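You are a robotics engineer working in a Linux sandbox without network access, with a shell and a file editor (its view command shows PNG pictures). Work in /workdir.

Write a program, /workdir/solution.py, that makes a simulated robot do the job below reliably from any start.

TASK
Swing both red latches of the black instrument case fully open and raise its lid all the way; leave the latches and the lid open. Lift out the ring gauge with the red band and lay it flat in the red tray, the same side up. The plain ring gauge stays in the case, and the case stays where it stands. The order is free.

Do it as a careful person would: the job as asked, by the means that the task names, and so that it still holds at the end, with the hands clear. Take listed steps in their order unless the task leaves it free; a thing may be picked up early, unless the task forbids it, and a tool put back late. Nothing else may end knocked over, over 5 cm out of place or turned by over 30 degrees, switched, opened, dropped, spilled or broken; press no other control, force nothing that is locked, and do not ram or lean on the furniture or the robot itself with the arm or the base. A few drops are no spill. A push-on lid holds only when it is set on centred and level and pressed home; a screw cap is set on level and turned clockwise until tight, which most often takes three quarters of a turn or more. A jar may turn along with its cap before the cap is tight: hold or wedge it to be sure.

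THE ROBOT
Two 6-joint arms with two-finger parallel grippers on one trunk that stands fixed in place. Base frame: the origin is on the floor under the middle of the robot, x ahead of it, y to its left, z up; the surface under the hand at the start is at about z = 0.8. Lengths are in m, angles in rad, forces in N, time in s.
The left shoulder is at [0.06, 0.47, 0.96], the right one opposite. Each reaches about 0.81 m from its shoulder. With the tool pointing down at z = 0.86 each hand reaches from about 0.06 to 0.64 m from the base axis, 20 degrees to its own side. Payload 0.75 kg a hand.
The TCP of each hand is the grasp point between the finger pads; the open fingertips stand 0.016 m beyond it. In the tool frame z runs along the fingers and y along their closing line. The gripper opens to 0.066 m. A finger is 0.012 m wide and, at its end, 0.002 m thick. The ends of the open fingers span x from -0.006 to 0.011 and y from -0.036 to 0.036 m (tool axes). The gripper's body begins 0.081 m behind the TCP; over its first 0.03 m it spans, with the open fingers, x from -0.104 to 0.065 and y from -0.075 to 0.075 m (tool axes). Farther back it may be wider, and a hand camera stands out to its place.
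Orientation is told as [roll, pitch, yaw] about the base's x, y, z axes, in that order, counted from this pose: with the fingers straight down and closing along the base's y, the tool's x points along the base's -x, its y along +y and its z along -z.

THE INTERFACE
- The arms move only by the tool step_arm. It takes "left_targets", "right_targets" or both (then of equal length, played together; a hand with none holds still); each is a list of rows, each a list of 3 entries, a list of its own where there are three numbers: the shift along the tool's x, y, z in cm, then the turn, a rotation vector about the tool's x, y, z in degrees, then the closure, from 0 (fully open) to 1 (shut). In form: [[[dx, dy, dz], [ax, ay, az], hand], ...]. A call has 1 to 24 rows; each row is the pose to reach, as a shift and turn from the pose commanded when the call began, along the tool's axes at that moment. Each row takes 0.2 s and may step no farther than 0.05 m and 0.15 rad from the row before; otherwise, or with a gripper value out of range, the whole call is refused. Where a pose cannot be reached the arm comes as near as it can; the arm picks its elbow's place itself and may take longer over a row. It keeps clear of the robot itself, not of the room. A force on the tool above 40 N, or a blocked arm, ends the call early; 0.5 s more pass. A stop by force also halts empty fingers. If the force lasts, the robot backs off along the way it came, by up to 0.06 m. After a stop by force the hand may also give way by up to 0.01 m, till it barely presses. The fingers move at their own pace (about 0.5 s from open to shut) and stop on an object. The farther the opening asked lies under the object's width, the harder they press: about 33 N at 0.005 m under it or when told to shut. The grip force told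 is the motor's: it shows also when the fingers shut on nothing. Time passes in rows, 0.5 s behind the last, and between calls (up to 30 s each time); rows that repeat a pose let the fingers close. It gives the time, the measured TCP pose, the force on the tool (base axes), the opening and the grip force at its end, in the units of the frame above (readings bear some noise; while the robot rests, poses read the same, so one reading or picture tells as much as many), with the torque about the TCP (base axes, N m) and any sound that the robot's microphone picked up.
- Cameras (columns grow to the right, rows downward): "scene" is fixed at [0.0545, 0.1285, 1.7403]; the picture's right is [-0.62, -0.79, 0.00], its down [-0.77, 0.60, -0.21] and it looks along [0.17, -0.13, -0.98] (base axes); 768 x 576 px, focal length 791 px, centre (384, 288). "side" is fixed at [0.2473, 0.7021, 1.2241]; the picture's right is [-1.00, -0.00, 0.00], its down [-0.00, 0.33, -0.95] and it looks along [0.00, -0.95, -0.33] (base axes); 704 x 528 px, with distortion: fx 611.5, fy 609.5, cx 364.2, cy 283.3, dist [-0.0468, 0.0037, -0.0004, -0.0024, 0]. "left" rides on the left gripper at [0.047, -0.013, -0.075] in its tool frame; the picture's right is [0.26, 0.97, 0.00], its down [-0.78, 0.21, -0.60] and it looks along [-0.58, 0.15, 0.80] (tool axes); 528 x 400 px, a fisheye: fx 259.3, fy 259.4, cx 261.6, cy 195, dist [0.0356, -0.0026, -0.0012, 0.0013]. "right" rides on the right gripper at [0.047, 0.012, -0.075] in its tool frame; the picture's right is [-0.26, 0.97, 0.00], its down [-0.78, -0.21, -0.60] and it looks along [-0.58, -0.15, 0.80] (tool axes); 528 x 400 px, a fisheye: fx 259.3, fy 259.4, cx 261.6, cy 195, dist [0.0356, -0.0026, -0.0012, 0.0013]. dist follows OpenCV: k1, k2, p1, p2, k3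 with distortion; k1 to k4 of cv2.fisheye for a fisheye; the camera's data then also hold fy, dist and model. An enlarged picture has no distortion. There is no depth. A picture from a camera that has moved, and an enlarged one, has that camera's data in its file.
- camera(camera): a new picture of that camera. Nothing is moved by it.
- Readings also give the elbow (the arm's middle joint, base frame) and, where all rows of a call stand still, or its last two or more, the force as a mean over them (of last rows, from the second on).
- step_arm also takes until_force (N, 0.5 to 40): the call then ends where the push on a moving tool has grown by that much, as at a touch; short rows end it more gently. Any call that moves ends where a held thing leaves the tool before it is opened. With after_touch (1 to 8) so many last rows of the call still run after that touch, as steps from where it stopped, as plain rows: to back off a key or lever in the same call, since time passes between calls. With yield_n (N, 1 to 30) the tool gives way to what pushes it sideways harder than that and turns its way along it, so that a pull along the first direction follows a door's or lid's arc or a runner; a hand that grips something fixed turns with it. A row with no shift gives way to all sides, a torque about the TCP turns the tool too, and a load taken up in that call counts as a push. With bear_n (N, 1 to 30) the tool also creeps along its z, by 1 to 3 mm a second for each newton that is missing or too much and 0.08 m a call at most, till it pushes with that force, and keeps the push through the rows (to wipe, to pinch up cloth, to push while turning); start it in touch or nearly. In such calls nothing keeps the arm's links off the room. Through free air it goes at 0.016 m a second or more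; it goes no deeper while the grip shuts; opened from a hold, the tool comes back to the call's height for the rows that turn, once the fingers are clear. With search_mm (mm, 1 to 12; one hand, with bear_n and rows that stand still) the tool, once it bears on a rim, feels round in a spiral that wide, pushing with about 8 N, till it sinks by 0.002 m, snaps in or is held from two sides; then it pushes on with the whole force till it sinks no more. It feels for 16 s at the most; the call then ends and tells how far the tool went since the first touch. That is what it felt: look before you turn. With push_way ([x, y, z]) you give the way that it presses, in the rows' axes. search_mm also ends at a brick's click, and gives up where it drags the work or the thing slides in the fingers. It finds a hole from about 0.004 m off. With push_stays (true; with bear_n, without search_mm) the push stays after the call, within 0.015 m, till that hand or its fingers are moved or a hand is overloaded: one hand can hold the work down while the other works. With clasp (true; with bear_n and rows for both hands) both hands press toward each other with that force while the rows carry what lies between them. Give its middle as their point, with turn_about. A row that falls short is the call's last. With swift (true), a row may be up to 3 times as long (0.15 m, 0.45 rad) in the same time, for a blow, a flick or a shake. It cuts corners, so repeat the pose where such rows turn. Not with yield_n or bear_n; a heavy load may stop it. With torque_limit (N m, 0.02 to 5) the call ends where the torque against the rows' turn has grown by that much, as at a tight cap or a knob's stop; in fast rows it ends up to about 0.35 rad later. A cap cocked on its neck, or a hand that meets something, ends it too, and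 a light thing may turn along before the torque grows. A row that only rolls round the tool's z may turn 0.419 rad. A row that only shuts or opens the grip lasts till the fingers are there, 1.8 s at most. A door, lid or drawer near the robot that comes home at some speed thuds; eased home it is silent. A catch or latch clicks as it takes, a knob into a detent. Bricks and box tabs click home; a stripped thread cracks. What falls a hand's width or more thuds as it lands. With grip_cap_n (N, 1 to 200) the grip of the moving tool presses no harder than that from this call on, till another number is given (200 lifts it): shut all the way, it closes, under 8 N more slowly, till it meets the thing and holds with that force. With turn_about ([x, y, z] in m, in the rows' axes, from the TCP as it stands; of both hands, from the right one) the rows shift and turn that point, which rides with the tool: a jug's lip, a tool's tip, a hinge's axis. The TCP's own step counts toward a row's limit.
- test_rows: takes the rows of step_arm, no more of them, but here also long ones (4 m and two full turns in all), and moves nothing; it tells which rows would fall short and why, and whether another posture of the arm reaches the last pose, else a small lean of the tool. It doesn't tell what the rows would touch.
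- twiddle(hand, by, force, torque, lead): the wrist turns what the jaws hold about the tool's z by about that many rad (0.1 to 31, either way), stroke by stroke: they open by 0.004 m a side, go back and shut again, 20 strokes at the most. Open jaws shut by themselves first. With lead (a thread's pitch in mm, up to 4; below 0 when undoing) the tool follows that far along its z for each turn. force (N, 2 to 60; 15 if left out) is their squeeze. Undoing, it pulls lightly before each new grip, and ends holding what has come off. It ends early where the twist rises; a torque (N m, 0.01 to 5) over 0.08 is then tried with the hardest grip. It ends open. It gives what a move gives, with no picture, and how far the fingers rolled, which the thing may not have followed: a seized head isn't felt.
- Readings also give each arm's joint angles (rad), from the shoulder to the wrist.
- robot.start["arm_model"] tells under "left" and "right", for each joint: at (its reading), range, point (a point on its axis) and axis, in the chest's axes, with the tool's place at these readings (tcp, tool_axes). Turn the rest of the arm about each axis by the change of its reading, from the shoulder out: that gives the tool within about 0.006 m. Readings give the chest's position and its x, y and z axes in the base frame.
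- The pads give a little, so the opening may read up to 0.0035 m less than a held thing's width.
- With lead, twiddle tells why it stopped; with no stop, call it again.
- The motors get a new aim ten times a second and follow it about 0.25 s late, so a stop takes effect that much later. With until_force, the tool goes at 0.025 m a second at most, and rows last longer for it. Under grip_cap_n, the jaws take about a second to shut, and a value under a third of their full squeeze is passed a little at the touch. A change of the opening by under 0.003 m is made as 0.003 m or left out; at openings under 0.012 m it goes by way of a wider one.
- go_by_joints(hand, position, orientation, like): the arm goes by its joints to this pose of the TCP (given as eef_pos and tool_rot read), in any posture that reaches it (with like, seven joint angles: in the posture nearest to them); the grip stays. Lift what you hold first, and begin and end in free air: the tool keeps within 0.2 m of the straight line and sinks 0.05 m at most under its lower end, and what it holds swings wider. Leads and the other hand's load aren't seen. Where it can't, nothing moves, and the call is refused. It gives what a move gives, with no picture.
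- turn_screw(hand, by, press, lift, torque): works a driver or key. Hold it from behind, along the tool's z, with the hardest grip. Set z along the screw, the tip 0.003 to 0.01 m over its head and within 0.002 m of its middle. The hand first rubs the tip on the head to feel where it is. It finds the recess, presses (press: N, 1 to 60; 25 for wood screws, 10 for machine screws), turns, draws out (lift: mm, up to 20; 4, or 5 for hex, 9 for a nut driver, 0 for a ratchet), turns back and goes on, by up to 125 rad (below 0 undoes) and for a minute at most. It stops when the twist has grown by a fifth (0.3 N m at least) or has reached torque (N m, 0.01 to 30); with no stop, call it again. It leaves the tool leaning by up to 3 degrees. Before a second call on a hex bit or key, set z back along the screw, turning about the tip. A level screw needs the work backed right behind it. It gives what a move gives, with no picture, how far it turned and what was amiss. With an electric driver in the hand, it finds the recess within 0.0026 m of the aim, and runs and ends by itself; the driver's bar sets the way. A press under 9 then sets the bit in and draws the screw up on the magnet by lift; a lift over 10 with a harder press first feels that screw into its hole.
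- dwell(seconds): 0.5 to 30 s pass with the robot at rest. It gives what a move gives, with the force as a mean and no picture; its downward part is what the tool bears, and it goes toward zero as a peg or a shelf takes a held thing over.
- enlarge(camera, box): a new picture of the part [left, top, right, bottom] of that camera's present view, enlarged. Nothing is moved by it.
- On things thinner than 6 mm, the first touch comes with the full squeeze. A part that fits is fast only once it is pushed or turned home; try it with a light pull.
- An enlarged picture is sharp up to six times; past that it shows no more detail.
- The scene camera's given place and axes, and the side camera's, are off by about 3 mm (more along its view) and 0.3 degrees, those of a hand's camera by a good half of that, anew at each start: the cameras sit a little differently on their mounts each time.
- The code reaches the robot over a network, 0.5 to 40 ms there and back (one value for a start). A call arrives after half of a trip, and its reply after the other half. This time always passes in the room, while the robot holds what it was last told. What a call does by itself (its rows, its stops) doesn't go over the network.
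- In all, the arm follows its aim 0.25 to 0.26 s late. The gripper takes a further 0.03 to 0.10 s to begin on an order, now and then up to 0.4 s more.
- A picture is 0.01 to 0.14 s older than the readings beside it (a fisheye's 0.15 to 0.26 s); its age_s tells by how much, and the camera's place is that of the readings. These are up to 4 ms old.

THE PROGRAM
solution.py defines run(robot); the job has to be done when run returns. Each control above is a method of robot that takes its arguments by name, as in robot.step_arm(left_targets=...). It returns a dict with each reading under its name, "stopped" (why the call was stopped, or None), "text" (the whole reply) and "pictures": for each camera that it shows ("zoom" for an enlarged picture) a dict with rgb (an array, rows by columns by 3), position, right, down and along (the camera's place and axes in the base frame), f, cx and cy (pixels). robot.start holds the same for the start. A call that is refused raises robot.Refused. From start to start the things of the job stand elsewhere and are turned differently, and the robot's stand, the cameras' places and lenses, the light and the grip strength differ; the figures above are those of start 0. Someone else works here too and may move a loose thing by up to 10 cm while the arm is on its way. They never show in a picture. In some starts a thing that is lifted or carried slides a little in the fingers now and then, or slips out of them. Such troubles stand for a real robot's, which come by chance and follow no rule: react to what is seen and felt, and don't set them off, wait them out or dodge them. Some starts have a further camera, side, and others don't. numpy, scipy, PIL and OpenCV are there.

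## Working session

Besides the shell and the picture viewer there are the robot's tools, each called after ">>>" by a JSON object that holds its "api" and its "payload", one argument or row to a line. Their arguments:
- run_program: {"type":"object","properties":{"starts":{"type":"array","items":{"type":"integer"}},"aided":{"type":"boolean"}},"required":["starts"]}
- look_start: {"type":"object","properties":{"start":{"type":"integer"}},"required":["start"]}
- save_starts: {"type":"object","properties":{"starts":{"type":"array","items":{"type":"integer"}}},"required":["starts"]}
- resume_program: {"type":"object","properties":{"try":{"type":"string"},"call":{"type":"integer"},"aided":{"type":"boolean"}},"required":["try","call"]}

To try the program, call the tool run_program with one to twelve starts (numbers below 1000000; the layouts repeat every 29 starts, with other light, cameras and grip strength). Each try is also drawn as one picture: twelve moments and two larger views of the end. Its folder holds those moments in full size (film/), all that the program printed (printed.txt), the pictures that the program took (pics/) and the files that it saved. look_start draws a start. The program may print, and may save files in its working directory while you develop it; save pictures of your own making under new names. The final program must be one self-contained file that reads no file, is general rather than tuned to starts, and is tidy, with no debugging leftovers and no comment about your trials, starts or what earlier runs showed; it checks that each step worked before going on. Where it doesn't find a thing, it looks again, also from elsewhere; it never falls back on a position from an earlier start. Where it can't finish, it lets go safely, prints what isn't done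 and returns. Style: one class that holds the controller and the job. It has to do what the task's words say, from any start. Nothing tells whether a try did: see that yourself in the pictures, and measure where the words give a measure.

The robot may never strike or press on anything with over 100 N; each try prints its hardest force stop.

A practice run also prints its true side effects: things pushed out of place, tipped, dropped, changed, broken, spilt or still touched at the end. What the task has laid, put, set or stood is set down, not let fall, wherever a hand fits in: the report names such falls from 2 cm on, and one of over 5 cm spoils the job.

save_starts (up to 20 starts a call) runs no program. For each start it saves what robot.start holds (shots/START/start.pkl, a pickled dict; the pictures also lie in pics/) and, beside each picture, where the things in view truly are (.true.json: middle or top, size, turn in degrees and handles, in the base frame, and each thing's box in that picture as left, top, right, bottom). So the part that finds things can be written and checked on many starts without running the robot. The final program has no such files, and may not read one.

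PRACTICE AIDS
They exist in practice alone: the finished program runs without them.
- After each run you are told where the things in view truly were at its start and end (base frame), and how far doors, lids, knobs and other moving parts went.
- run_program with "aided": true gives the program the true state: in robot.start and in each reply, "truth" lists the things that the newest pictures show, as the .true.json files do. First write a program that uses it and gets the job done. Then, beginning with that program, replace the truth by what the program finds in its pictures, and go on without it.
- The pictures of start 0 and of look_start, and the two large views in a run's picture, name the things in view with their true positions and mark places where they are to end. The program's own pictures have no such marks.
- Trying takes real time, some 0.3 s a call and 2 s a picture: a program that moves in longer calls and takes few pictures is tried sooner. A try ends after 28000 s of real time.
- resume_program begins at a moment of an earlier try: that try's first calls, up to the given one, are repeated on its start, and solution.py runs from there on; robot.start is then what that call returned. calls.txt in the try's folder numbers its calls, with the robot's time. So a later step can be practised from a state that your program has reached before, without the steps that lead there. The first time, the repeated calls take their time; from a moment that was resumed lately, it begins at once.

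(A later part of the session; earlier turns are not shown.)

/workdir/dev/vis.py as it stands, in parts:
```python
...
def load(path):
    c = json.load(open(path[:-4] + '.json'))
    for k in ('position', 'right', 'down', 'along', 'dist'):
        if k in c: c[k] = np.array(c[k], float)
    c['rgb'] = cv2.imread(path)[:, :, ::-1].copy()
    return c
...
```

>>> {"api": "run_program", "payload": {
  "starts": [62,63,64,65,66,67,68,69,70,71,72,73]
}}

```text
start 62: the program ran to its end; ended at 224 s after 156 calls; force stops 0; side effects: none; picture: runs/030_start62/film.png
truly, at the start (base frame, m): left case latch middle [0.341, 0.261, 0.836], turned to 0.0 degrees (shut 0.0, open 80.0); right case latch middle [0.341, 0.077, 0.836], turned to 0.0 degrees (shut 0.0, open 80.0); instrument case lid middle [0.44, 0.169, 0.85], turned to -0.0 degrees (shut 0.0, open 100.0); scrap tray middle [0.423, -0.182, 0.812], turned 168.0 degrees; thread ring gauge middle [0.44, 0.219, 0.814], turned -88.0 degrees; plain impact blank middle [0.4, 0.405, 0.809], turned -86.0 degrees; instrument case middle [0.433, 0.169, 0.818], turned -90.0 degrees; plain impact blank middle [0.44, 0.405, 0.809], turned -87.0 degrees; plain impact blank middle [0.48, 0.405, 0.809], turned -88.0 degrees; steel specimen tray middle [0.44, 0.45, 0.808], turned -90.0 degrees; test order middle [0.46, -0.5, 0.8], its own corners [[0.348, -0.437, 0.801], [0.363, -0.585, 0.8], [0.572, -0.563, 0.8], [0.557, -0.415, 0.8]], 100% lying open; notching machine clamp lever middle [0.69, 0.285, 1.023], turned to 0.0 degrees (shut 0.0, open 70.0); notched impact bar middle [0.4, 0.495, 0.809], turned -89.0 degrees; notched impact bar middle [0.44, 0.495, 0.809], turned -92.0 degrees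; notched impact bar middle [0.48, 0.495, 0.809], turned -94.0 degrees; projector focus dial middle [0.535, -0.28, 0.86], turned to -0.0 degrees (shut 0.0, open 200.0)
truly, at the end (base frame, m): left case latch middle [0.335, 0.27, 0.817], turned to 80.0 degrees (shut 0.0, open 80.0); right case latch middle [0.331, 0.086, 0.817], turned to 80.0 degrees (shut 0.0, open 80.0); instrument case lid middle [0.564, 0.172, 0.923], turned to 100.0 degrees (shut 0.0, open 100.0); red-banded ring gauge middle [0.424, -0.183, 0.813], turned -119.0 degrees; scrap tray middle [0.422, -0.182, 0.812], turned 168.0 degrees; plain impact blank middle [0.4, 0.405, 0.809], turned -86.0 degrees; notched impact bar middle [0.4, 0.495, 0.809], turned -89.0 degrees; plain impact blank middle [0.44, 0.405, 0.809], turned -87.0 degrees; steel specimen tray middle [0.44, 0.45, 0.808], turned -90.0 degrees; notched impact bar middle [0.44, 0.495, 0.809], turned -92.0 degrees; test order middle [0.46, -0.5, 0.8], its own corners [[0.348, -0.437, 0.801], [0.363, -0.585, 0.8], [0.572, -0.563, 0.8], [0.557, -0.415, 0.8]], 100% lying open; plain impact blank middle [0.48, 0.405, 0.809], turned -88.0 degrees; notched impact bar middle [0.48, 0.495, 0.809], turned -94.0 degrees; projector focus dial middle [0.535, -0.28, 0.86], turned to -0.0 degrees (shut 0.0, open 200.0); thread ring gauge middle [0.446, 0.225, 0.814], turned -89.0 degrees; cooling bath power switch middle [0.555, 0.56, 0.865], turned to -0.0 degrees (shut 0.0, open 70.0)
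truly, parts that move: left case latch turns from 0 (shut) to 80 (open) degrees: 0 at the start, 0 to 80 on the way, 80 at the end; right case latch turns from 0 (shut) to 80 (open) degrees: 0 at the start, 0 to 80 on the way, 80 at the end; instrument case lid turns from 0 (shut) to 100 (open) degrees: -0 at the start, -0 to 100 on the way, 100 at the end; notching machine clamp lever turns from 0 (shut) to 70 (open) degrees: 0 at the start, 0 to 0 on the way, 0 at the end; projector focus dial turns from 0 (shut) to 200 (open) degrees: -0 at the start, -0 to -0 on the way, -0 at the end; cooling bath power switch turns from 0 (shut) to 70 (open) degrees: -0 at the start, -0 to -0 on the way, -0 at the end; projector lamp switch turns from 0 (shut) to 70 (open) degrees: -0 at the start, -0 to -0 on the way, -0 at the end; middle window bench drawer slides from 0 (shut) to 380 (open) mm: 0 at the start, 0 to 0 on the way, 0 at the end
The job is done.

start 63: the program ran to its end; ended at 189 s after 132 calls; force stops 0; side effects: none; picture: runs/030_start63/film.png
truly, at the start (base frame, m): left case latch middle [0.304, 0.062, 0.836], turned to 0.0 degrees (shut 0.0, open 80.0); right case latch middle [0.304, -0.122, 0.836], turned to 0.0 degrees (shut 0.0, open 80.0); instrument case lid middle [0.403, -0.03, 0.85], turned to -0.0 degrees (shut 0.0, open 100.0); red-banded ring gauge middle [0.403, -0.08, 0.814], turned -88.0 degrees; scrap tray middle [0.439, -0.357, 0.812], turned -179.0 degrees; instrument case middle [0.396, -0.03, 0.818], turned -90.0 degrees; projector lamp switch middle [0.535, -0.25, 0.86], turned to -0.0 degrees (shut 0.0, open 70.0); projector focus dial middle [0.535, -0.33, 0.86], turned to -0.0 degrees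 (shut 0.0, open 200.0); plain impact blank middle [0.4, 0.355, 0.809], turned -86.0 degrees
truly, at the end (base frame, m): left case latch middle [0.296, 0.064, 0.817], turned to 80.0 degrees (shut 0.0, open 80.0); right case latch middle [0.296, -0.12, 0.817], turned to 80.0 degrees (shut 0.0, open 80.0); instrument case lid middle [0.527, -0.028, 0.923], turned to 99.2 degrees (shut 0.0, open 100.0); red-banded ring gauge middle [0.436, -0.359, 0.813], turned -119.0 degrees; scrap tray middle [0.439, -0.358, 0.812], turned -179.0 degrees; notched impact bar middle [0.4, 0.445, 0.809], turned -89.0 degrees; plain impact blank middle [0.4, 0.355, 0.809], turned -86.0 degrees; notched impact bar middle [0.44, 0.445, 0.809], turned -92.0 degrees; steel specimen tray middle [0.44, 0.4, 0.808], turned -90.0 degrees; plain impact blank middle [0.44, 0.355, 0.809], turned -87.0 degrees; notched impact bar middle [0.48, 0.445, 0.809], turned -94.0 degrees; plain impact blank middle [0.48, 0.355, 0.809], turned -88.0 degrees; projector focus dial middle [0.535, -0.33, 0.86], turned to -0.0 degrees (shut 0.0, open 200.0); test order middle [0.46, -0.55, 0.8], its own corners [[0.348, -0.487, 0.801], [0.363, -0.635, 0.8], [0.572, -0.613, 0.8], [0.557, -0.465, 0.8]], 100% lying open; cooling bath power switch middle [0.555, 0.51, 0.865], turned to -0.0 degrees (shut 0.0, open 70.0); projector lamp switch middle [0.535, -0.25, 0.86], turned to -0.0 degrees (shut 0.0, open 70.0)
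truly, parts that move: left case latch turns from 0 (shut) to 80 (open) degrees: 0 at the start, 0 to 80 on the way, 80 at the end; right case latch turns from 0 (shut) to 80 (open) degrees: 0 at the start, 0 to 80 on the way, 80 at the end; instrument case lid turns from 0 (shut) to 100 (open) degrees: -0 at the start, -0 to 99.2 on the way, 99.2 at the end; projector lamp switch turns from 0 (shut) to 70 (open) degrees: -0 at the start, -0 to -0 on the way, -0 at the end; projector focus dial turns from 0 (shut) to 200 (open) degrees: -0 at the start, -0 to -0 on the way, -0 at the end; cooling bath power switch turns from 0 (shut) to 70 (open) degrees: -0 at the start, -0 to -0 on the way, -0 at the end; middle window bench drawer slides from 0 (shut) to 380 (open) mm: 0 at the start, 0 to 0 on the way, 0 at the end; right window bench top drawer slides from 0 (shut) to 380 (open) mm: 0 at the start, 0 to 0 on the way, 0 at the end
The job is done.

start 64: the program ran to its end; ended at 207 s after 143 calls; force stops 0; side effects: none; picture: runs/030_start64/film.png
truly, at the start (base frame, m): left case latch middle [0.296, 0.112, 0.836], turned to 0.0 degrees (shut 0.0, open 80.0); right case latch middle [0.296, -0.072, 0.836], turned to 0.0 degrees (shut 0.0, open 80.0); instrument case lid middle [0.395, 0.02, 0.85], turned to -0.0 degrees (shut 0.0, open 100.0); red-banded ring gauge middle [0.395, -0.03, 0.814], turned -88.0 degrees; scrap tray middle [0.421, -0.313, 0.812], turned 56.0 degrees; instrument case middle [0.388, 0.02, 0.818], turned -90.0 degrees; projector lamp switch middle [0.535, -0.2, 0.86], turned to -0.0 degrees (shut 0.0, open 70.0); projector focus dial middle [0.535, -0.28, 0.86], turned to -0.0 degrees (shut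 0.0, open 200.0)
truly, at the end (base frame, m): left case latch middle [0.291, 0.116, 0.817], turned to 80.0 degrees (shut 0.0, open 80.0); right case latch middle [0.287, -0.068, 0.817], turned to 80.0 degrees (shut 0.0, open 80.0); instrument case lid middle [0.521, 0.02, 0.923], turned to 100.0 degrees (shut 0.0, open 100.0); red-banded ring gauge middle [0.418, -0.312, 0.813], turned -117.0 degrees; scrap tray middle [0.42, -0.313, 0.812], turned 56.0 degrees; plain impact blank middle [0.4, 0.405, 0.809], turned -86.0 degrees; notched impact bar middle [0.4, 0.495, 0.809], turned -89.0 degrees; plain impact blank middle [0.44, 0.405, 0.809], turned -87.0 degrees; steel specimen tray middle [0.44, 0.45, 0.808], turned -90.0 degrees; notched impact bar middle [0.44, 0.495, 0.809], turned -92.0 degrees; test order middle [0.46, -0.5, 0.8], its own corners [[0.348, -0.437, 0.801], [0.363, -0.585, 0.8], [0.572, -0.563, 0.8], [0.557, -0.415, 0.8]], 100% lying open; plain impact blank middle [0.48, 0.405, 0.809], turned -88.0 degrees; notched impact bar middle [0.48, 0.495, 0.809], turned -94.0 degrees; projector focus dial middle [0.535, -0.28, 0.86], turned to -0.0 degrees (shut 0.0, open 200.0); cooling bath power switch middle [0.555, 0.56, 0.865], turned to -0.0 degrees (shut 0.0, open 70.0)
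truly, parts that move: left case latch turns from 0 (shut) to 80 (open) degrees: 0 at the start, 0 to 80 on the way, 80 at the end; right case latch turns from 0 (shut) to 80 (open) degrees: 0 at the start, 0 to 80 on the way, 80 at the end; instrument case lid turns from 0 (shut) to 100 (open) degrees: -0 at the start, -0 to 100 on the way, 100 at the end; projector lamp switch turns from 0 (shut) to 70 (open) degrees: -0 at the start, -0 to -0 on the way, -0 at the end; projector focus dial turns from 0 (shut) to 200 (open) degrees: -0 at the start, -0 to -0 on the way, -0 at the end; cooling bath power switch turns from 0 (shut) to 70 (open) degrees: -0 at the start, -0 to -0 on the way, -0 at the end; right window bench top drawer slides from 0 (shut) to 380 (open) mm: 0 at the start, 0 to 0 on the way, 0 at the end; middle window bench drawer slides from 0 (shut) to 380 (open) mm: 0 at the start, 0 to 0 on the way, 0 at the end
The job is done.

start 65: the program ran to its end; ended at 193 s after 136 calls; force stops 0; side effects: none; picture: runs/030_start65/film.png
truly, at the start (base frame, m): left case latch middle [0.341, 0.079, 0.836], turned to 0.0 degrees (shut 0.0, open 80.0); right case latch middle [0.341, -0.105, 0.836], turned to 0.0 degrees (shut 0.0, open 80.0); instrument case lid middle [0.44, -0.013, 0.85], turned to -0.0 degrees (shut 0.0, open 100.0); scrap tray middle [0.389, -0.281, 0.812], turned -11.0 degrees; projector lamp switch middle [0.535, -0.2, 0.86], turned to -0.0 degrees (shut 0.0, open 70.0); instrument case middle [0.433, -0.013, 0.818], turned -90.0 degrees; projector focus dial middle [0.535, -0.28, 0.86], turned to -0.0 degrees (shut 0.0, open 200.0)
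truly, at the end (base frame, m): left case latch middle [0.333, 0.08, 0.817], turned to 80.0 degrees (shut 0.0, open 80.0); right case latch middle [0.334, -0.104, 0.817], turned to 80.0 degrees (shut 0.0, open 80.0); instrument case lid middle [0.565, -0.011, 0.923], turned to 100.0 degrees (shut 0.0, open 100.0); red-banded ring gauge middle [0.383, -0.282, 0.813], turned -104.0 degrees; scrap tray middle [0.388, -0.282, 0.812], turned -12.0 degrees; steel specimen tray middle [0.44, 0.45, 0.808], turned -90.0 degrees; test order middle [0.46, -0.5, 0.8], its own corners [[0.348, -0.437, 0.801], [0.363, -0.585, 0.8], [0.572, -0.563, 0.8], [0.557, -0.415, 0.8]], 100% lying open; projector focus dial middle [0.535, -0.28, 0.86], turned to -0.0 degrees (shut 0.0, open 200.0)
truly, parts that move: left case latch turns from 0 (shut) to 80 (open) degrees: 0 at the start, 0 to 80 on the way, 80 at the end; right case latch turns from 0 (shut) to 80 (open) degrees: 0 at the start, 0 to 80 on the way, 80 at the end; instrument case lid turns from 0 (shut) to 100 (open) degrees: -0 at the start, -0 to 100 on the way, 100 at the end; projector lamp switch turns from 0 (shut) to 70 (open) degrees: -0 at the start, -0 to -0 on the way, -0 at the end; projector focus dial turns from 0 (shut) to 200 (open) degrees: -0 at the start, -0 to -0 on the way, -0 at the end; middle window bench drawer slides from 0 (shut) to 380 (open) mm: 0 at the start, 0 to 0 on the way, 0 at the end; notching machine clamp lever turns from 0 (shut) to 70 (open) degrees: 0 at the start, 0 to 0 on the way, 0 at the end; notching machine wheel turns from 0 (shut) to 720 (open) degrees: 0 at the start, 0 to 0 on the way, 0 at the end
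The job is done.

start 66: the program ran to its end; ended at 190 s after 135 calls; force stops 0; side effects: none; picture: runs/030_start66/film.png
truly, at the start (base frame, m): left case latch middle [0.391, 0.307, 0.836], turned to 0.0 degrees (shut 0.0, open 80.0); right case latch middle [0.391, 0.123, 0.836], turned to 0.0 degrees (shut 0.0, open 80.0); instrument case lid middle [0.49, 0.215, 0.85], turned to -0.0 degrees (shut 0.0, open 100.0); red-banded ring gauge middle [0.49, 0.165, 0.814], turned -88.0 degrees; scrap tray middle [0.456, -0.002, 0.812], turned -71.0 degrees; plain impact blank middle [0.45, 0.405, 0.809], turned -86.0 degrees; notched impact bar middle [0.45, 0.495, 0.809], turned -89.0 degrees; plain impact blank middle [0.49, 0.405, 0.809], turned -87.0 degrees; steel specimen tray middle [0.49, 0.45, 0.808], turned -90.0 degrees; notched impact bar middle [0.49, 0.495, 0.809], turned -92.0 degrees; plain impact blank middle [0.53, 0.405, 0.809], turned -88.0 degrees; thread ring gauge middle [0.49, 0.265, 0.814], turned -88.0 degrees; test order middle [0.51, -0.5, 0.8], its own corners [[0.398, -0.437, 0.801], [0.413, -0.585, 0.8], [0.622, -0.563, 0.8], [0.607, -0.415, 0.8]], 100% lying open; notched impact bar middle [0.53, 0.495, 0.809], turned -94.0 degrees; instrument case middle [0.483, 0.215, 0.818], turned -90.0 degrees; cooling bath power switch middle [0.605, 0.56, 0.865], turned to -0.0 degrees (shut 0.0, open 70.0)
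truly, at the end (base frame, m): left case latch middle [0.385, 0.309, 0.817], turned to 80.0 degrees (shut 0.0, open 80.0); right case latch middle [0.383, 0.125, 0.817], turned to 80.0 degrees (shut 0.0, open 80.0); instrument case lid middle [0.616, 0.213, 0.923], turned to 100.0 degrees (shut 0.0, open 100.0); red-banded ring gauge middle [0.457, 0.0, 0.813], turned -103.0 degrees; scrap tray middle [0.456, -0.002, 0.812], turned -72.0 degrees; plain impact blank middle [0.45, 0.405, 0.809], turned -86.0 degrees; notched impact bar middle [0.45, 0.495, 0.809], turned -89.0 degrees; plain impact blank middle [0.49, 0.405, 0.809], turned -87.0 degrees; steel specimen tray middle [0.49, 0.45, 0.808], turned -90.0 degrees; notched impact bar middle [0.49, 0.495, 0.809], turned -92.0 degrees; test order middle [0.51, -0.5, 0.8], its own corners [[0.398, -0.437, 0.801], [0.413, -0.585, 0.8], [0.622, -0.563, 0.8], [0.607, -0.415, 0.8]], 100% lying open; plain impact blank middle [0.53, 0.405, 0.809], turned -88.0 degrees; thread ring gauge middle [0.497, 0.265, 0.814], turned -89.0 degrees; notched impact bar middle [0.53, 0.495, 0.809], turned -94.0 degrees; instrument case middle [0.49, 0.215, 0.818], turned -91.0 degrees
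truly, parts that move: left case latch turns from 0 (shut) to 80 (open) degrees: 0 at the start, 0 to 80 on the way, 80 at the end; right case latch turns from 0 (shut) to 80 (open) degrees: 0 at the start, 0 to 80 on the way, 80 at the end; instrument case lid turns from 0 (shut) to 100 (open) degrees: -0 at the start, -0 to 100 on the way, 100 at the end; cooling bath power switch turns from 0 (shut) to 70 (open) degrees: -0 at the start, -0 to -0 on the way, -0 at the end; projector lamp switch turns from 0 (shut) to 70 (open) degrees: -0 at the start, -0 to -0 on the way, -0 at the end; projector focus dial turns from 0 (shut) to 200 (open) degrees: -0 at the start, -0 to -0 on the way, -0 at the end; middle window bench drawer slides from 0 (shut) to 380 (open) mm: 0 at the start, 0 to 0 on the way, 0 at the end; notching machine wheel turns from 0 (shut) to 720 (open) degrees: 0 at the start, 0 to 0 on the way, 0 at the end
The job is done.

start 67: the program ran to its end; ended at 203 s after 140 calls; force stops 0; side effects: none; picture: runs/030_start67/film.png
truly, at the start (base frame, m): left case latch middle [0.341, 0.104, 0.836], turned to 0.0 degrees (shut 0.0, open 80.0); right case latch middle [0.341, -0.08, 0.836], turned to 0.0 degrees (shut 0.0, open 80.0); instrument case lid middle [0.44, 0.012, 0.85], turned to -0.0 degrees (shut 0.0, open 100.0); scrap tray middle [0.504, -0.205, 0.812], turned -19.0 degrees; thread ring gauge middle [0.44, 0.062, 0.814], turned -88.0 degrees; instrument case middle [0.433, 0.012, 0.818], turned -90.0 degrees; plain impact blank middle [0.4, 0.205, 0.809], turned -86.0 degrees; plain impact blank middle [0.44, 0.205, 0.809], turned -87.0 degrees; plain impact blank middle [0.48, 0.205, 0.809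], turned -88.0 degrees; steel specimen tray middle [0.44, 0.25, 0.808], turned -90.0 degrees; notched impact bar middle [0.4, 0.295, 0.809], turned -89.0 degrees; notched impact bar middle [0.44, 0.295, 0.809], turned -92.0 degrees; notching machine clamp lever middle [0.69, 0.085, 1.023], turned to 0.0 degrees (shut 0.0, open 70.0); projector lamp switch middle [0.535, -0.4, 0.86], turned to -0.0 degrees (shut 0.0, open 70.0); notched impact bar middle [0.48, 0.295, 0.809], turned -94.0 degrees; notching clamp jaw middle [0.699, 0.03, 0.978], slid to 0.0 (shut 0.0, open 0.013)
truly, at the end (base frame, m): left case latch middle [0.335, 0.102, 0.817], turned to 80.0 degrees (shut 0.0, open 80.0); right case latch middle [0.335, -0.082, 0.817], turned to 80.0 degrees (shut 0.0, open 80.0); instrument case lid middle [0.566, 0.01, 0.923], turned to 100.0 degrees (shut 0.0, open 100.0); red-banded ring gauge middle [0.497, -0.206, 0.813], turned -105.0 degrees; scrap tray middle [0.503, -0.207, 0.812], turned -19.0 degrees; notched impact bar middle [0.4, 0.295, 0.809], turned -89.0 degrees; notched impact bar middle [0.44, 0.295, 0.809], turned -92.0 degrees; specimen tongs middle [0.445, 0.544, 0.815], turned -90.0 degrees; projector lamp switch middle [0.535, -0.4, 0.86], turned to -0.0 degrees (shut 0.0, open 70.0); plain impact blank middle [0.4, 0.205, 0.809], turned -86.0 degrees; steel specimen tray middle [0.44, 0.25, 0.808], turned -90.0 degrees; projector focus dial middle [0.535, -0.48, 0.86], turned to -0.0 degrees (shut 0.0, open 200.0); notched impact bar middle [0.48, 0.295, 0.809], turned -94.0 degrees; cooling bath temperature dial middle [0.555, 0.45, 0.865], turned to -0.0 degrees (shut 0.0, open 120.0); cooling bath power switch middle [0.555, 0.36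, 0.865], turned to -0.0 degrees (shut 0.0, open 70.0); plain impact blank middle [0.44, 0.205, 0.809], turned -87.0 degrees
truly, parts that move: left case latch turns from 0 (shut) to 80 (open) degrees: 0 at the start, 0 to 80 on the way, 80 at the end; right case latch turns from 0 (shut) to 80 (open) degrees: 0 at the start, 0 to 80 on the way, 80 at the end; instrument case lid turns from 0 (shut) to 100 (open) degrees: -0 at the start, -0 to 100 on the way, 100 at the end; notching machine clamp lever turns from 0 (shut) to 70 (open) degrees: 0 at the start, 0 to 0 on the way, 0 at the end; projector lamp switch turns from 0 (shut) to 70 (open) degrees: -0 at the start, -0 to -0 on the way, -0 at the end; notching clamp jaw slides from 0 (shut) to 13 (open) mm: 0 at the start, 0 to 0 on the way, 0 at the end; cooling bath temperature dial turns from 0 (shut) to 120 (open) degrees: -0 at the start, -0 to -0 on the way, -0 at the end; cooling bath power switch turns from 0 (shut) to 70 (open) degrees: -0 at the start, -0 to -0 on the way, -0 at the end
The job is done.

start 68: the program ran to its end; ended at 202 s after 136 calls; force stops 0; side effects: none; picture: runs/030_start68/film.png
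truly, at the start (base frame, m): left case latch middle [0.362, 0.162, 0.836], turned to 0.0 degrees (shut 0.0, open 80.0); right case latch middle [0.362, -0.022, 0.836], turned to 0.0 degrees (shut 0.0, open 80.0); instrument case lid middle [0.461, 0.07, 0.85], turned to -0.0 degrees (shut 0.0, open 100.0); scrap tray middle [0.357, -0.268, 0.812], turned -16.0 degrees; projector lamp switch middle [0.485, -0.15, 0.86], turned to -0.0 degrees (shut 0.0, open 70.0); projector focus dial middle [0.485, -0.23, 0.86], turned to -0.0 degrees (shut 0.0, open 200.0); instrument case middle [0.454, 0.07, 0.818], turned -90.0 degrees; notching machine clamp lever middle [0.64, 0.335, 1.023], turned to 0.0 degrees (shut 0.0, open 70.0); plain impact blank middle [0.35, 0.455, 0.809], turned -86.0 degrees; notching ram middle [0.693, 0.28, 1.163], slid to 0.0 (shut 0.0, open 0.12); plain impact blank middle [0.39, 0.455, 0.809], turned -87.0 degrees; notching machine wheel middle [0.66, 0.154, 0.923], turned to 0.0 degrees (shut 0.0, open 720.0); plain impact blank middle [0.43, 0.455, 0.809], turned -88.0 degrees
truly, at the end (base frame, m): left case latch middle [0.325, 0.128, 0.817], turned to 80.0 degrees (shut 0.0, open 80.0); right case latch middle [0.358, -0.053, 0.817], turned to 80.0 degrees (shut 0.0, open 80.0); instrument case lid middle [0.569, 0.08, 0.923], turned to 100.0 degrees (shut 0.0, open 100.0); red-banded ring gauge middle [0.355, -0.266, 0.813], turned -93.0 degrees; scrap tray middle [0.355, -0.268, 0.812], turned -16.0 degrees; plain impact blank middle [0.35, 0.455, 0.809], turned -86.0 degrees; plain impact blank middle [0.39, 0.455, 0.809], turned -87.0 degrees; steel specimen tray middle [0.39, 0.5, 0.808], turned -90.0 degrees; test order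 middle [0.41, -0.45, 0.8], its own corners [[0.298, -0.387, 0.801], [0.313, -0.535, 0.8], [0.522, -0.513, 0.8], [0.507, -0.365, 0.8]], 100% lying open; plain impact blank middle [0.43, 0.455, 0.809], turned -88.0 degrees; projector focus dial middle [0.485, -0.23, 0.86], turned to -0.0 degrees (shut 0.0, open 200.0); notching machine clamp lever middle [0.64, 0.335, 1.023], turned to 0.0 degrees (shut 0.0, open 70.0); projector stage wheel middle [0.59, -0.469, 0.871], turned to 0.0 degrees (shut -360.0, open 360.0); projector lamp switch middle [0.485, -0.15, 0.86], turned to -0.0 degrees (shut 0.0, open 70.0)
truly, parts that move: left case latch turns from 0 (shut) to 80 (open) degrees: 0 at the start, 0 to 80 on the way, 80 at the end; right case latch turns from 0 (shut) to 80 (open) degrees: 0 at the start, 0 to 80 on the way, 80 at the end; instrument case lid turns from 0 (shut) to 100 (open) degrees: -0 at the start, -0 to 100 on the way, 100 at the end; projector lamp switch turns from 0 (shut) to 70 (open) degrees: -0 at the start, -0 to -0 on the way, -0 at the end; projector focus dial turns from 0 (shut) to 200 (open) degrees: -0 at the start, -0 to -0 on the way, -0 at the end; notching machine clamp lever turns from 0 (shut) to 70 (open) degrees: 0 at the start, 0 to 0 on the way, 0 at the end; notching ram slides from 0 (shut) to 120 (open) mm: 0 at the start, 0 to 0 on the way, 0 at the end; notching machine wheel turns from 0 (shut) to 720 (open) degrees: 0 at the start, 0 to 0 on the way, 0 at the end
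The job is done.

start 69: the program ran to its end; ended at 208 s after 136 calls; force stops 0; side effects: none; picture: runs/030_start69/film.png
truly, at the start (base frame, m): left case latch middle [0.449, 0.112, 0.836], turned to 0.0 degrees (shut 0.0, open 80.0); right case latch middle [0.449, -0.072, 0.836], turned to 0.0 degrees (shut 0.0, open 80.0); instrument case lid middle [0.548, 0.02, 0.85], turned to -0.0 degrees (shut 0.0, open 100.0); red-banded ring gauge middle [0.548, -0.03, 0.814], turned -88.0 degrees; scrap tray middle [0.446, -0.217, 0.812], turned 72.0 degrees; projector lamp switch middle [0.585, -0.2, 0.86], turned to -0.0 degrees (shut 0.0, open 70.0); instrument case middle [0.541, 0.02, 0.818], turned -90.0 degrees; projector focus dial middle [0.585, -0.28, 0.86], turned to -0.0 degrees (shut 0.0, open 200.0)
truly, at the end (base frame, m): left case latch middle [0.439, 0.109, 0.817], turned to 80.0 degrees (shut 0.0, open 80.0); right case latch middle [0.441, -0.075, 0.817], turned to 80.0 degrees (shut 0.0, open 80.0); instrument case lid middle [0.671, 0.02, 0.923], turned to 99.7 degrees (shut 0.0, open 100.0); red-banded ring gauge middle [0.447, -0.221, 0.813], turned -101.0 degrees; scrap tray middle [0.449, -0.219, 0.812], turned 73.0 degrees; plain impact blank middle [0.45, 0.405, 0.809], turned -86.0 degrees; notched impact bar middle [0.45, 0.495, 0.809], turned -89.0 degrees; plain impact blank middle [0.49, 0.405, 0.809], turned -87.0 degrees; steel specimen tray middle [0.49, 0.45, 0.808], turned -90.0 degrees; notched impact bar middle [0.49, 0.495, 0.809], turned -92.0 degrees; test order middle [0.51, -0.5, 0.8], its own corners [[0.398, -0.437, 0.801], [0.413, -0.585, 0.8], [0.622, -0.563, 0.8], [0.607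, -0.415, 0.8]], 100% lying open; plain impact blank middle [0.53, 0.405, 0.809], turned -88.0 degrees; notched impact bar middle [0.53, 0.495, 0.809], turned -94.0 degrees
truly, parts that move: left case latch turns from 0 (shut) to 80 (open) degrees: 0 at the start, 0 to 80 on the way, 80 at the end; right case latch turns from 0 (shut) to 80 (open) degrees: 0 at the start, 0 to 80 on the way, 80 at the end; instrument case lid turns from 0 (shut) to 100 (open) degrees: -0 at the start, -0 to 99.8 on the way, 99.7 at the end; projector lamp switch turns from 0 (shut) to 70 (open) degrees: -0 at the start, -0 to -0 on the way, -0 at the end; projector focus dial turns from 0 (shut) to 200 (open) degrees: -0 at the start, -0 to -0 on the way, -0 at the end; projector stage slides from -10 (shut) to 10 (open) mm: 0 at the start, 0 to 0 on the way, 0 at the end; right window bench top drawer slides from 0 (shut) to 380 (open) mm: 0 at the start, 0 to 0 on the way, 0 at the end; notching machine wheel turns from 0 (shut) to 720 (open) degrees: 0 at the start, 0 to 0 on the way, 0 at the end
The job is done.

start 70: the program ran to its end; ended at 195 s after 130 calls; force stops 0; side effects: none; picture: runs/030_start70/film.png
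truly, at the start (base frame, m): left case latch middle [0.391, 0.121, 0.836], turned to 0.0 degrees (shut 0.0, open 80.0); right case latch middle [0.391, -0.063, 0.836], turned to 0.0 degrees (shut 0.0, open 80.0); instrument case lid middle [0.49, 0.029, 0.85], turned to -0.0 degrees (shut 0.0, open 100.0); scrap tray middle [0.441, -0.203, 0.812], turned 46.0 degrees; thread ring gauge middle [0.49, 0.079, 0.814], turned -88.0 degrees; instrument case middle [0.483, 0.029, 0.818], turned -90.0 degrees; projector lamp switch middle [0.585, -0.15, 0.86], turned to -0.0 degrees (shut 0.0, open 70.0); projector focus dial middle [0.585, -0.23, 0.86], turned to -0.0 degrees (shut 0.0, open 200.0)
truly, at the end (base frame, m): left case latch middle [0.388, 0.128, 0.817], turned to 80.0 degrees (shut 0.0, open 80.0); right case latch middle [0.384, -0.056, 0.817], turned to 80.0 degrees (shut 0.0, open 80.0); instrument case lid middle [0.617, 0.031, 0.923], turned to 100.0 degrees (shut 0.0, open 100.0); red-banded ring gauge middle [0.438, -0.206, 0.813], turned -115.0 degrees; scrap tray middle [0.441, -0.203, 0.812], turned 46.0 degrees; plain impact blank middle [0.45, 0.455, 0.809], turned -86.0 degrees; notched impact bar middle [0.45, 0.545, 0.809], turned -89.0 degrees; plain impact blank middle [0.49, 0.455, 0.809], turned -87.0 degrees; steel specimen tray middle [0.49, 0.5, 0.808], turned -90.0 degrees; test order middle [0.51, -0.45, 0.8], its own corners [[0.398, -0.387, 0.801], [0.413, -0.535, 0.8], [0.622, -0.513, 0.8], [0.607, -0.365, 0.8]], 100% lying open; notched impact bar middle [0.49, 0.545, 0.809], turned -92.0 degrees; plain impact blank middle [0.53, 0.455, 0.809], turned -88.0 degrees; notched impact bar middle [0.53, 0.545, 0.809], turned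 -94.0 degrees
truly, parts that move: left case latch turns from 0 (shut) to 80 (open) degrees: 0 at the start, 0 to 80 on the way, 80 at the end; right case latch turns from 0 (shut) to 80 (open) degrees: 0 at the start, 0 to 80 on the way, 80 at the end; instrument case lid turns from 0 (shut) to 100 (open) degrees: -0 at the start, -0 to 100 on the way, 100 at the end; projector lamp switch turns from 0 (shut) to 70 (open) degrees: -0 at the start, -0 to -0 on the way, -0 at the end; projector focus dial turns from 0 (shut) to 200 (open) degrees: -0 at the start, -0 to -0 on the way, -0 at the end; right window bench top drawer slides from 0 (shut) to 380 (open) mm: 0 at the start, 0 to 0 on the way, 0 at the end; middle window bench drawer slides from 0 (shut) to 380 (open) mm: 0 at the start, 0 to 0 on the way, 0 at the end; projector stage slides from -10 (shut) to 10 (open) mm: 0 at the start, 0 to 0 on the way, 0 at the end
The job is done.

start 71: the program ran to its end; ended at 203 s after 138 calls; force stops 0; side effects: none; picture: runs/030_start71/film.png
truly, at the start (base frame, m): left case latch middle [0.341, 0.209, 0.836], turned to 0.0 degrees (shut 0.0, open 80.0); right case latch middle [0.341, 0.025, 0.836], turned to 0.0 degrees (shut 0.0, open 80.0); instrument case lid middle [0.44, 0.117, 0.85], turned to -0.0 degrees (shut 0.0, open 100.0); scrap tray middle [0.382, -0.185, 0.812], turned 114.0 degrees; plain impact blank middle [0.4, 0.355, 0.809], turned -86.0 degrees; plain impact blank middle [0.44, 0.355, 0.809], turned -87.0 degrees; instrument case middle [0.433, 0.117, 0.818], turned -90.0 degrees; plain impact blank middle [0.48, 0.355, 0.809], turned -88.0 degrees; steel specimen tray middle [0.44, 0.4, 0.808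], turned -90.0 degrees; notched impact bar middle [0.4, 0.445, 0.809], turned -89.0 degrees; notching machine clamp lever middle [0.69, 0.235, 1.023], turned to 0.0 degrees (shut 0.0, open 70.0); notched impact bar middle [0.44, 0.445, 0.809], turned -92.0 degrees; notched impact bar middle [0.48, 0.445, 0.809], turned -94.0 degrees; projector lamp switch middle [0.535, -0.25, 0.86], turned to -0.0 degrees (shut 0.0, open 70.0); notching ram middle [0.743, 0.18, 1.163], slid to 0.0 (shut 0.0, open 0.12)
truly, at the end (base frame, m): left case latch middle [0.335, 0.207, 0.817], turned to 80.0 degrees (shut 0.0, open 80.0); right case latch middle [0.335, 0.023, 0.817], turned to 80.0 degrees (shut 0.0, open 80.0); instrument case lid middle [0.566, 0.114, 0.923], turned to 99.5 degrees (shut 0.0, open 100.0); red-banded ring gauge middle [0.375, -0.185, 0.813], turned -116.0 degrees; scrap tray middle [0.381, -0.186, 0.812], turned 113.0 degrees; notched impact bar middle [0.4, 0.445, 0.809], turned -89.0 degrees; plain impact blank middle [0.4, 0.355, 0.809], turned -86.0 degrees; notched impact bar middle [0.44, 0.445, 0.809], turned -92.0 degrees; plain impact blank middle [0.44, 0.355, 0.809], turned -87.0 degrees; steel specimen tray middle [0.44, 0.4, 0.808], turned -90.0 degrees; notched impact bar middle [0.48, 0.445, 0.809], turned -94.0 degrees; plain impact blank middle [0.48, 0.355, 0.809], turned -88.0 degrees; test order middle [0.46, -0.55, 0.8], its own corners [[0.348, -0.487, 0.801], [0.363, -0.635, 0.8], [0.572, -0.613, 0.8], [0.557, -0.465, 0.8]], 100% lying open; projector focus dial middle [0.535, -0.33, 0.86], turned to -0.0 degrees (shut 0.0, open 200.0); projector lamp switch middle [0.535, -0.25, 0.86], turned to -0.0 degrees (shut 0.0, open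 70.0); thread ring gauge middle [0.447, 0.165, 0.814], turned -88.0 degrees
truly, parts that move: left case latch turns from 0 (shut) to 80 (open) degrees: 0 at the start, 0 to 80 on the way, 80 at the end; right case latch turns from 0 (shut) to 80 (open) degrees: 0 at the start, 0 to 80 on the way, 80 at the end; instrument case lid turns from 0 (shut) to 100 (open) degrees: -0 at the start, -0 to 99.5 on the way, 99.5 at the end; notching machine clamp lever turns from 0 (shut) to 70 (open) degrees: 0 at the start, 0 to 0 on the way, 0 at the end; projector lamp switch turns from 0 (shut) to 70 (open) degrees: -0 at the start, -0 to -0 on the way, -0 at the end; notching ram slides from 0 (shut) to 120 (open) mm: 0 at the start, 0 to 0 on the way, 0 at the end; projector focus dial turns from 0 (shut) to 200 (open) degrees: -0 at the start, -0 to -0 on the way, -0 at the end; cooling bath power switch turns from 0 (shut) to 70 (open) degrees: -0 at the start, -0 to -0 on the way, -0 at the end
The job is done.

start 72: the program ran to its end; ended at 236 s after 157 calls; force stops 0; side effects: none; picture: runs/030_start72/film.png
truly, at the start (base frame, m): left case latch middle [0.391, 0.302, 0.836], turned to 0.0 degrees (shut 0.0, open 80.0); right case latch middle [0.391, 0.118, 0.836], turned to 0.0 degrees (shut 0.0, open 80.0); instrument case lid middle [0.49, 0.21, 0.85], turned to -0.0 degrees (shut 0.0, open 100.0); red-banded ring gauge middle [0.49, 0.16, 0.814], turned -88.0 degrees; scrap tray middle [0.499, -0.161, 0.812], turned -94.0 degrees; plain impact blank middle [0.45, 0.455, 0.809], turned -86.0 degrees; plain impact blank middle [0.49, 0.455, 0.809], turned -87.0 degrees; notched impact bar middle [0.45, 0.545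, 0.809], turned -89.0 degrees; steel specimen tray middle [0.49, 0.5, 0.808], turned -90.0 degrees; plain impact blank middle [0.53, 0.455, 0.809], turned -88.0 degrees; notched impact bar middle [0.49, 0.545, 0.809], turned -92.0 degrees; notched impact bar middle [0.53, 0.545, 0.809], turned -94.0 degrees; cooling bath power switch middle [0.605, 0.61, 0.865], turned to -0.0 degrees (shut 0.0, open 70.0); notching machine clamp lever middle [0.74, 0.335, 1.023], turned to 0.0 degrees (shut 0.0, open 70.0); instrument case middle [0.483, 0.21, 0.818], turned -90.0 degrees; notching clamp jaw middle [0.749, 0.28, 0.978], slid to 0.0 (shut 0.0, open 0.013)
truly, at the end (base frame, m): left case latch middle [0.384, 0.306, 0.817], turned to 80.0 degrees (shut 0.0, open 80.0); right case latch middle [0.382, 0.122, 0.817], turned to 80.0 degrees (shut 0.0, open 80.0); instrument case lid middle [0.615, 0.212, 0.923], turned to 100.0 degrees (shut 0.0, open 100.0); red-banded ring gauge middle [0.499, -0.162, 0.813], turned -106.0 degrees; scrap tray middle [0.499, -0.161, 0.812], turned -94.0 degrees; plain impact blank middle [0.45, 0.455, 0.809], turned -86.0 degrees; notched impact bar middle [0.45, 0.545, 0.809], turned -89.0 degrees; plain impact blank middle [0.49, 0.455, 0.809], turned -87.0 degrees; steel specimen tray middle [0.49, 0.5, 0.808], turned -90.0 degrees; test order middle [0.51, -0.45, 0.8], its own corners [[0.398, -0.387, 0.801], [0.413, -0.535, 0.8], [0.622, -0.513, 0.8], [0.607, -0.365, 0.8]], 100% lying open; notched impact bar middle [0.49, 0.545, 0.809], turned -92.0 degrees; thread ring gauge middle [0.495, 0.263, 0.814], turned -89.0 degrees; plain impact blank middle [0.53, 0.455, 0.809], turned -88.0 degrees; notched impact bar middle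 [0.53, 0.545, 0.809], turned -94.0 degrees
truly, parts that move: left case latch turns from 0 (shut) to 80 (open) degrees: 0 at the start, 0 to 80 on the way, 80 at the end; right case latch turns from 0 (shut) to 80 (open) degrees: 0 at the start, 0 to 80 on the way, 80 at the end; instrument case lid turns from 0 (shut) to 100 (open) degrees: -0 at the start, -0 to 100 on the way, 100 at the end; cooling bath power switch turns from 0 (shut) to 70 (open) degrees: -0 at the start, -0 to -0 on the way, -0 at the end; notching machine clamp lever turns from 0 (shut) to 70 (open) degrees: 0 at the start, 0 to 0 on the way, 0 at the end; notching clamp jaw slides from 0 (shut) to 13 (open) mm: 0 at the start, 0 to 0 on the way, 0 at the end; projector lamp switch turns from 0 (shut) to 70 (open) degrees: -0 at the start, -0 to -0 on the way, -0 at the end; projector focus dial turns from 0 (shut) to 200 (open) degrees: -0 at the start, -0 to -0 on the way, -0 at the end
The job is done.

start 73: the program ran to its end; ended at 196 s after 136 calls; force stops 0; side effects: none; picture: runs/030_start73/film.png
truly, at the start (base frame, m): left case latch middle [0.296, 0.112, 0.836], turned to 0.0 degrees (shut 0.0, open 80.0); right case latch middle [0.296, -0.072, 0.836], turned to 0.0 degrees (shut 0.0, open 80.0); instrument case lid middle [0.395, 0.02, 0.85], turned to -0.0 degrees (shut 0.0, open 100.0); red-banded ring gauge middle [0.395, -0.03, 0.814], turned -88.0 degrees; scrap tray middle [0.388, -0.207, 0.812], turned -136.0 degrees; instrument case middle [0.388, 0.02, 0.818], turned -90.0 degrees; projector lamp switch middle [0.535, -0.2, 0.86], turned to -0.0 degrees (shut 0.0, open 70.0); projector focus dial middle [0.535, -0.28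, 0.86], turned to -0.0 degrees (shut 0.0, open 200.0)
truly, at the end (base frame, m): left case latch middle [0.289, 0.109, 0.817], turned to 80.0 degrees (shut 0.0, open 80.0); right case latch middle [0.289, -0.075, 0.817], turned to 80.0 degrees (shut 0.0, open 80.0); instrument case lid middle [0.521, 0.018, 0.923], turned to 100.0 degrees (shut 0.0, open 100.0); red-banded ring gauge middle [0.387, -0.209, 0.813], turned -98.0 degrees; scrap tray middle [0.388, -0.209, 0.812], turned -136.0 degrees; plain impact blank middle [0.4, 0.405, 0.809], turned -86.0 degrees; notched impact bar middle [0.4, 0.495, 0.809], turned -89.0 degrees; plain impact blank middle [0.44, 0.405, 0.809], turned -87.0 degrees; steel specimen tray middle [0.44, 0.45, 0.808], turned -90.0 degrees; notched impact bar middle [0.44, 0.495, 0.809], turned -92.0 degrees; test order middle [0.46, -0.5, 0.8], its own corners [[0.348, -0.437, 0.801], [0.363, -0.585, 0.8], [0.572, -0.563, 0.8], [0.557, -0.415, 0.8]], 100% lying open; plain impact blank middle [0.48, 0.405, 0.809], turned -88.0 degrees; notched impact bar middle [0.48, 0.495, 0.809], turned -94.0 degrees; projector focus dial middle [0.535, -0.28, 0.86], turned to -0.0 degrees (shut 0.0, open 200.0); cooling bath power switch middle [0.555, 0.56, 0.865], turned to -0.0 degrees (shut 0.0, open 70.0)
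truly, parts that move: left case latch turns from 0 (shut) to 80 (open) degrees: 0 at the start, 0 to 80 on the way, 80 at the end; right case latch turns from 0 (shut) to 80 (open) degrees: 0 at the start, 0 to 80 on the way, 80 at the end; instrument case lid turns from 0 (shut) to 100 (open) degrees: -0 at the start, -0 to 100 on the way, 100 at the end; projector lamp switch turns from 0 (shut) to 70 (open) degrees: -0 at the start, -0 to -0 on the way, -0 at the end; projector focus dial turns from 0 (shut) to 200 (open) degrees: -0 at the start, -0 to -0 on the way, -0 at the end; cooling bath power switch turns from 0 (shut) to 70 (open) degrees: -0 at the start, -0 to -0 on the way, -0 at the end; right window bench top drawer slides from 0 (shut) to 380 (open) mm: 0 at the start, 0 to 0 on the way, 0 at the end; middle window bench drawer slides from 0 (shut) to 380 (open) mm: 0 at the start, 0 to 0 on the way, 0 at the end
The job is done.
```

```bash
cd /workdir && cat > dev/t_block.py <<'E'
import pickle,glob,sys,numpy as np
rows=[]
for run in sorted(sum((glob.glob(a) for a in sys.argv[1:]),[])):
    try: L=pickle.load(open(run+'/log.pkl','rb'))
    except Exception: continue
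    def case(T):
        l,r=(np.array(T[s+' case latch']['pivot'][:2]) for s in ('left','right')); d=(l-r)/np.linalg.norm(l-r)
        return np.r_[((l+r)/2+0.094*np.array([d[1],-d[0]]))*1000,np.degrees(np.arctan2(-d[0],d[1]))]
    c0=None; out=[]; last=None
    for e in L:
        T=e['T']
        if not all(k in T for k in ('left case latch','right case latch','instrument case lid')): continue
        c=case(T); c0=c if c0 is None else c0; a=T['instrument case lid']['now']
        if e['name']=='enlarge' and (a>60 or not out or out[-1][0]<1):
            v=(round(a),*np.round(c-c0).astype(int).tolist())
            if out and out[-1][0]<1 and a<1: out[-1]=v
            elif not out or v!=out[-1]: out.append(v)
    d=np.hypot(*out[-1][1:3])
    if d>11 or abs(out[-1][3])>3: rows.append((int(run.split('start')[1])%29,run[5:8],' '.join(f'{a}:({x},{y},{w})' for a,x,y,w in out[:6]),round(d)))
for r in sorted(rows): print(*r)
E
python3 dev/t_block.py 'runs/02[3-9]_*'
```

```text
10 023 0:(3,-1,0) 86:(4,-1,0) 93:(2,-2,1) 100:(-4,-10,4) 100:(24,-42,20) 48
10 024 0:(6,-1,-1) 87:(6,-2,-1) 95:(0,-5,2) 100:(-5,-8,4) 9
10 025 0:(6,-1,0) 87:(6,0,0) 94:(2,-4,2) 100:(-5,-10,4) 11
10 026 0:(5,0,1) 90:(-2,-1,3) 100:(-12,-11,9) 16
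16 024 0:(4,0,0) 90:(-3,1,-3) 100:(-11,6,-6) 13
16 027 0:(7,-1,0) 94:(-6,2,-4) 100:(-10,6,-7) 12
16 029 0:(4,-1,0) 91:(-3,2,-3) 100:(-10,7,-7) 12
17 027 0:(13,-7,1) 86:(13,-6,1) 94:(13,-6,1) 100:(13,-6,1) 14
20 023 0:(6,-3,0) 90:(-2,-1,-3) 100:(-10,4,-6) 11
20 025 0:(8,-3,1) 91:(-3,0,-3) 100:(-10,4,-6) 11
21 024 0:(36,35,0) 86:(36,36,0) 93:(36,36,0) 100:(37,35,0) 51
24 024 0:(9,-1,-1) 86:(11,-4,-2) 92:(11,-4,-2) 100:(11,-4,-2) 12
25 025 0:(3,0,1) 90:(-5,0,-2) 100:(-12,5,-5) 13
26 029 0:(5,-1,0) 87:(6,-1,0) 94:(6,-1,0) 100:(6,-1,0) 100:(6,-2,0) 100:(11,13,-2) 17
```

View /workdir/runs/030_start68/film.png

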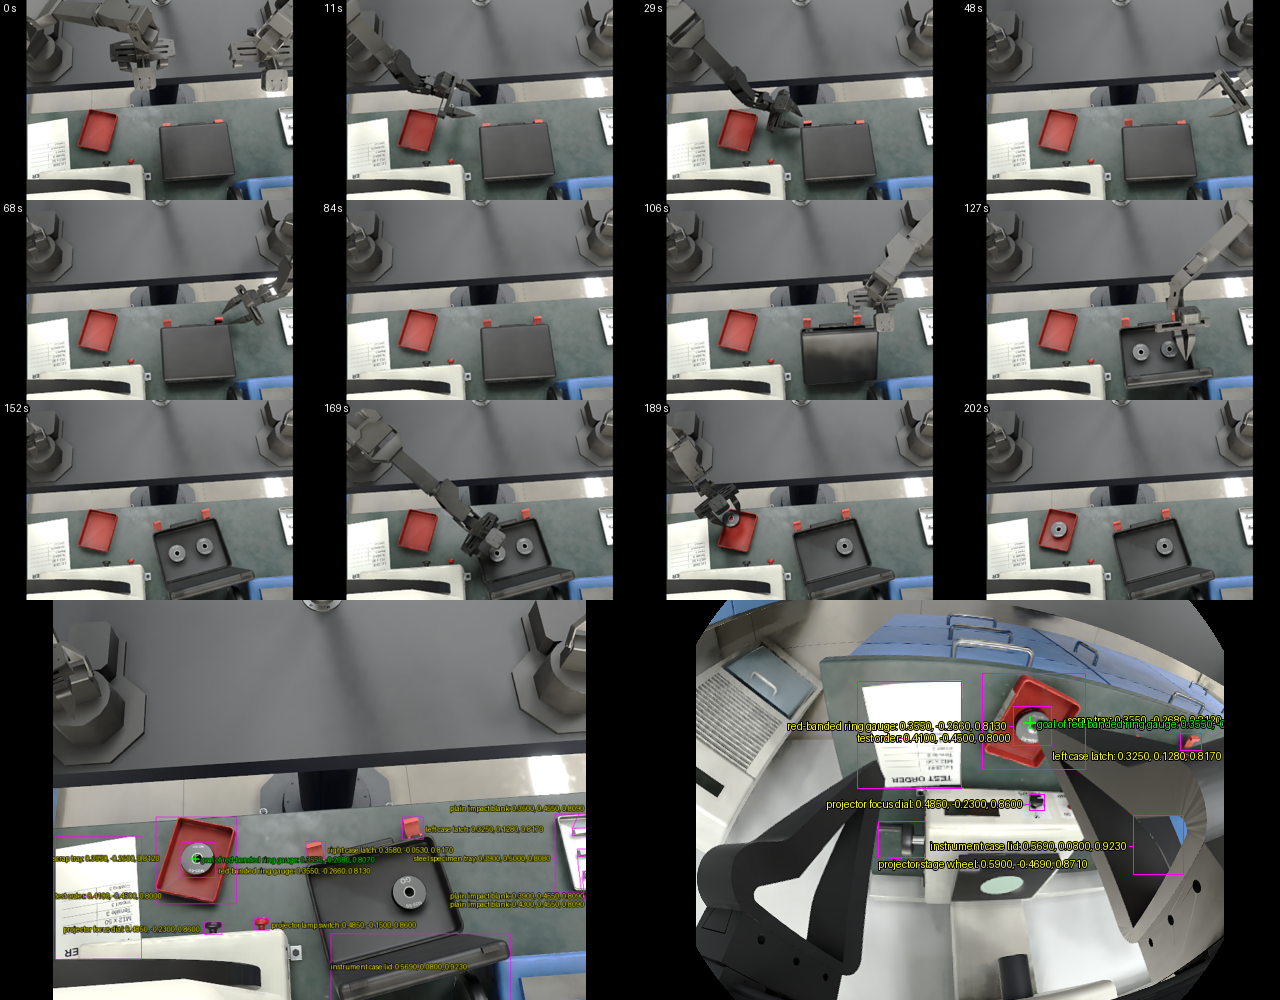

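```bash
cd /workdir && for r in 026_start39 025_start39 029_start45 025_start54 025_start49 026_start34; do echo == $r; awk '/lift_lid/{f=1} /fit_tray/{f=0} f' runs/$r/dev.txt | grep 'lid_angle' | sed 's/ring.*//' | cut -c1-90 | paste -sd' ' | sed 's/lid_angle -> //g; s/[LR]80//g'; done
```

```text
== 026_start39
86 86.658  | (-7,-7,0) (4,-7,0) lid90.0  90 90.219  | (-7,-7,0) (4,-7,0) lid90.0  94 94.655  | (-25,-27,0) (4,-25,0) lid100.0  105 100.101  | (-25,-27,0) (4,-25,0) lid100.0 
== 025_start39
83 87.007  | (6,-1,0) (7,-1,0) lid86.8  87 86.919  | (6,-1,0) (7,-1,0) lid86.8  91 92.133  | (-1,-7,0) (5,-7,0) lid94.2  95 94.204  | (-1,-7,0) (5,-7,0) lid94.2  99 97.530  | (-11,-17,0) (2,-16,0) lid100.0  103 100.449  | (-11,-17,0) (2,-16,0) lid100.0 
== 029_start45
88 86.281  | (3,8,0) (-8,8,0) lid90.6  92 89.987  | (3,8,0) (-8,8,0) lid90.6  96 95.828  | (1,17,0) (-20,19,0) lid100.0  100 99.426  | (1,17,0) (-20,19,0) lid100.0 
== 025_start54
86 86.682  | (-1,4,0) (-8,4,0) lid90.5  90 90.604  | (-1,4,0) (-8,4,0) lid90.5  94 96.750  | (-3,13,0) (-20,14,0) lid100.0  98 100.108  | (-3,13,0) (-20,14,0) lid100.0 
== 025_start49
78 85.383  | (3,5,0) (-8,6,0) lid91.0  82 90.785  | (3,5,0) (-8,6,0) lid91.0  86 96.707  | (1,14,0) (-19,15,0) lid100.0  90 99.837  | (1,14,0) (-19,15,0) lid100.0 
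== 026_start34
82 86.959  | (5,3,0) (4,3,0) lid86.3  86 87.162  | (5,3,0) (4,3,0) lid86.3  90 93.930  | (5,3,0) (4,3,0) lid93.0  93 94.369  | (5,3,0) (4,3,0) lid93.0  97 100.653  | (5,3,0) (4,3,0) lid99.3  101 100.090  | (5,3,0) (4,3,0) lid99.3 
```

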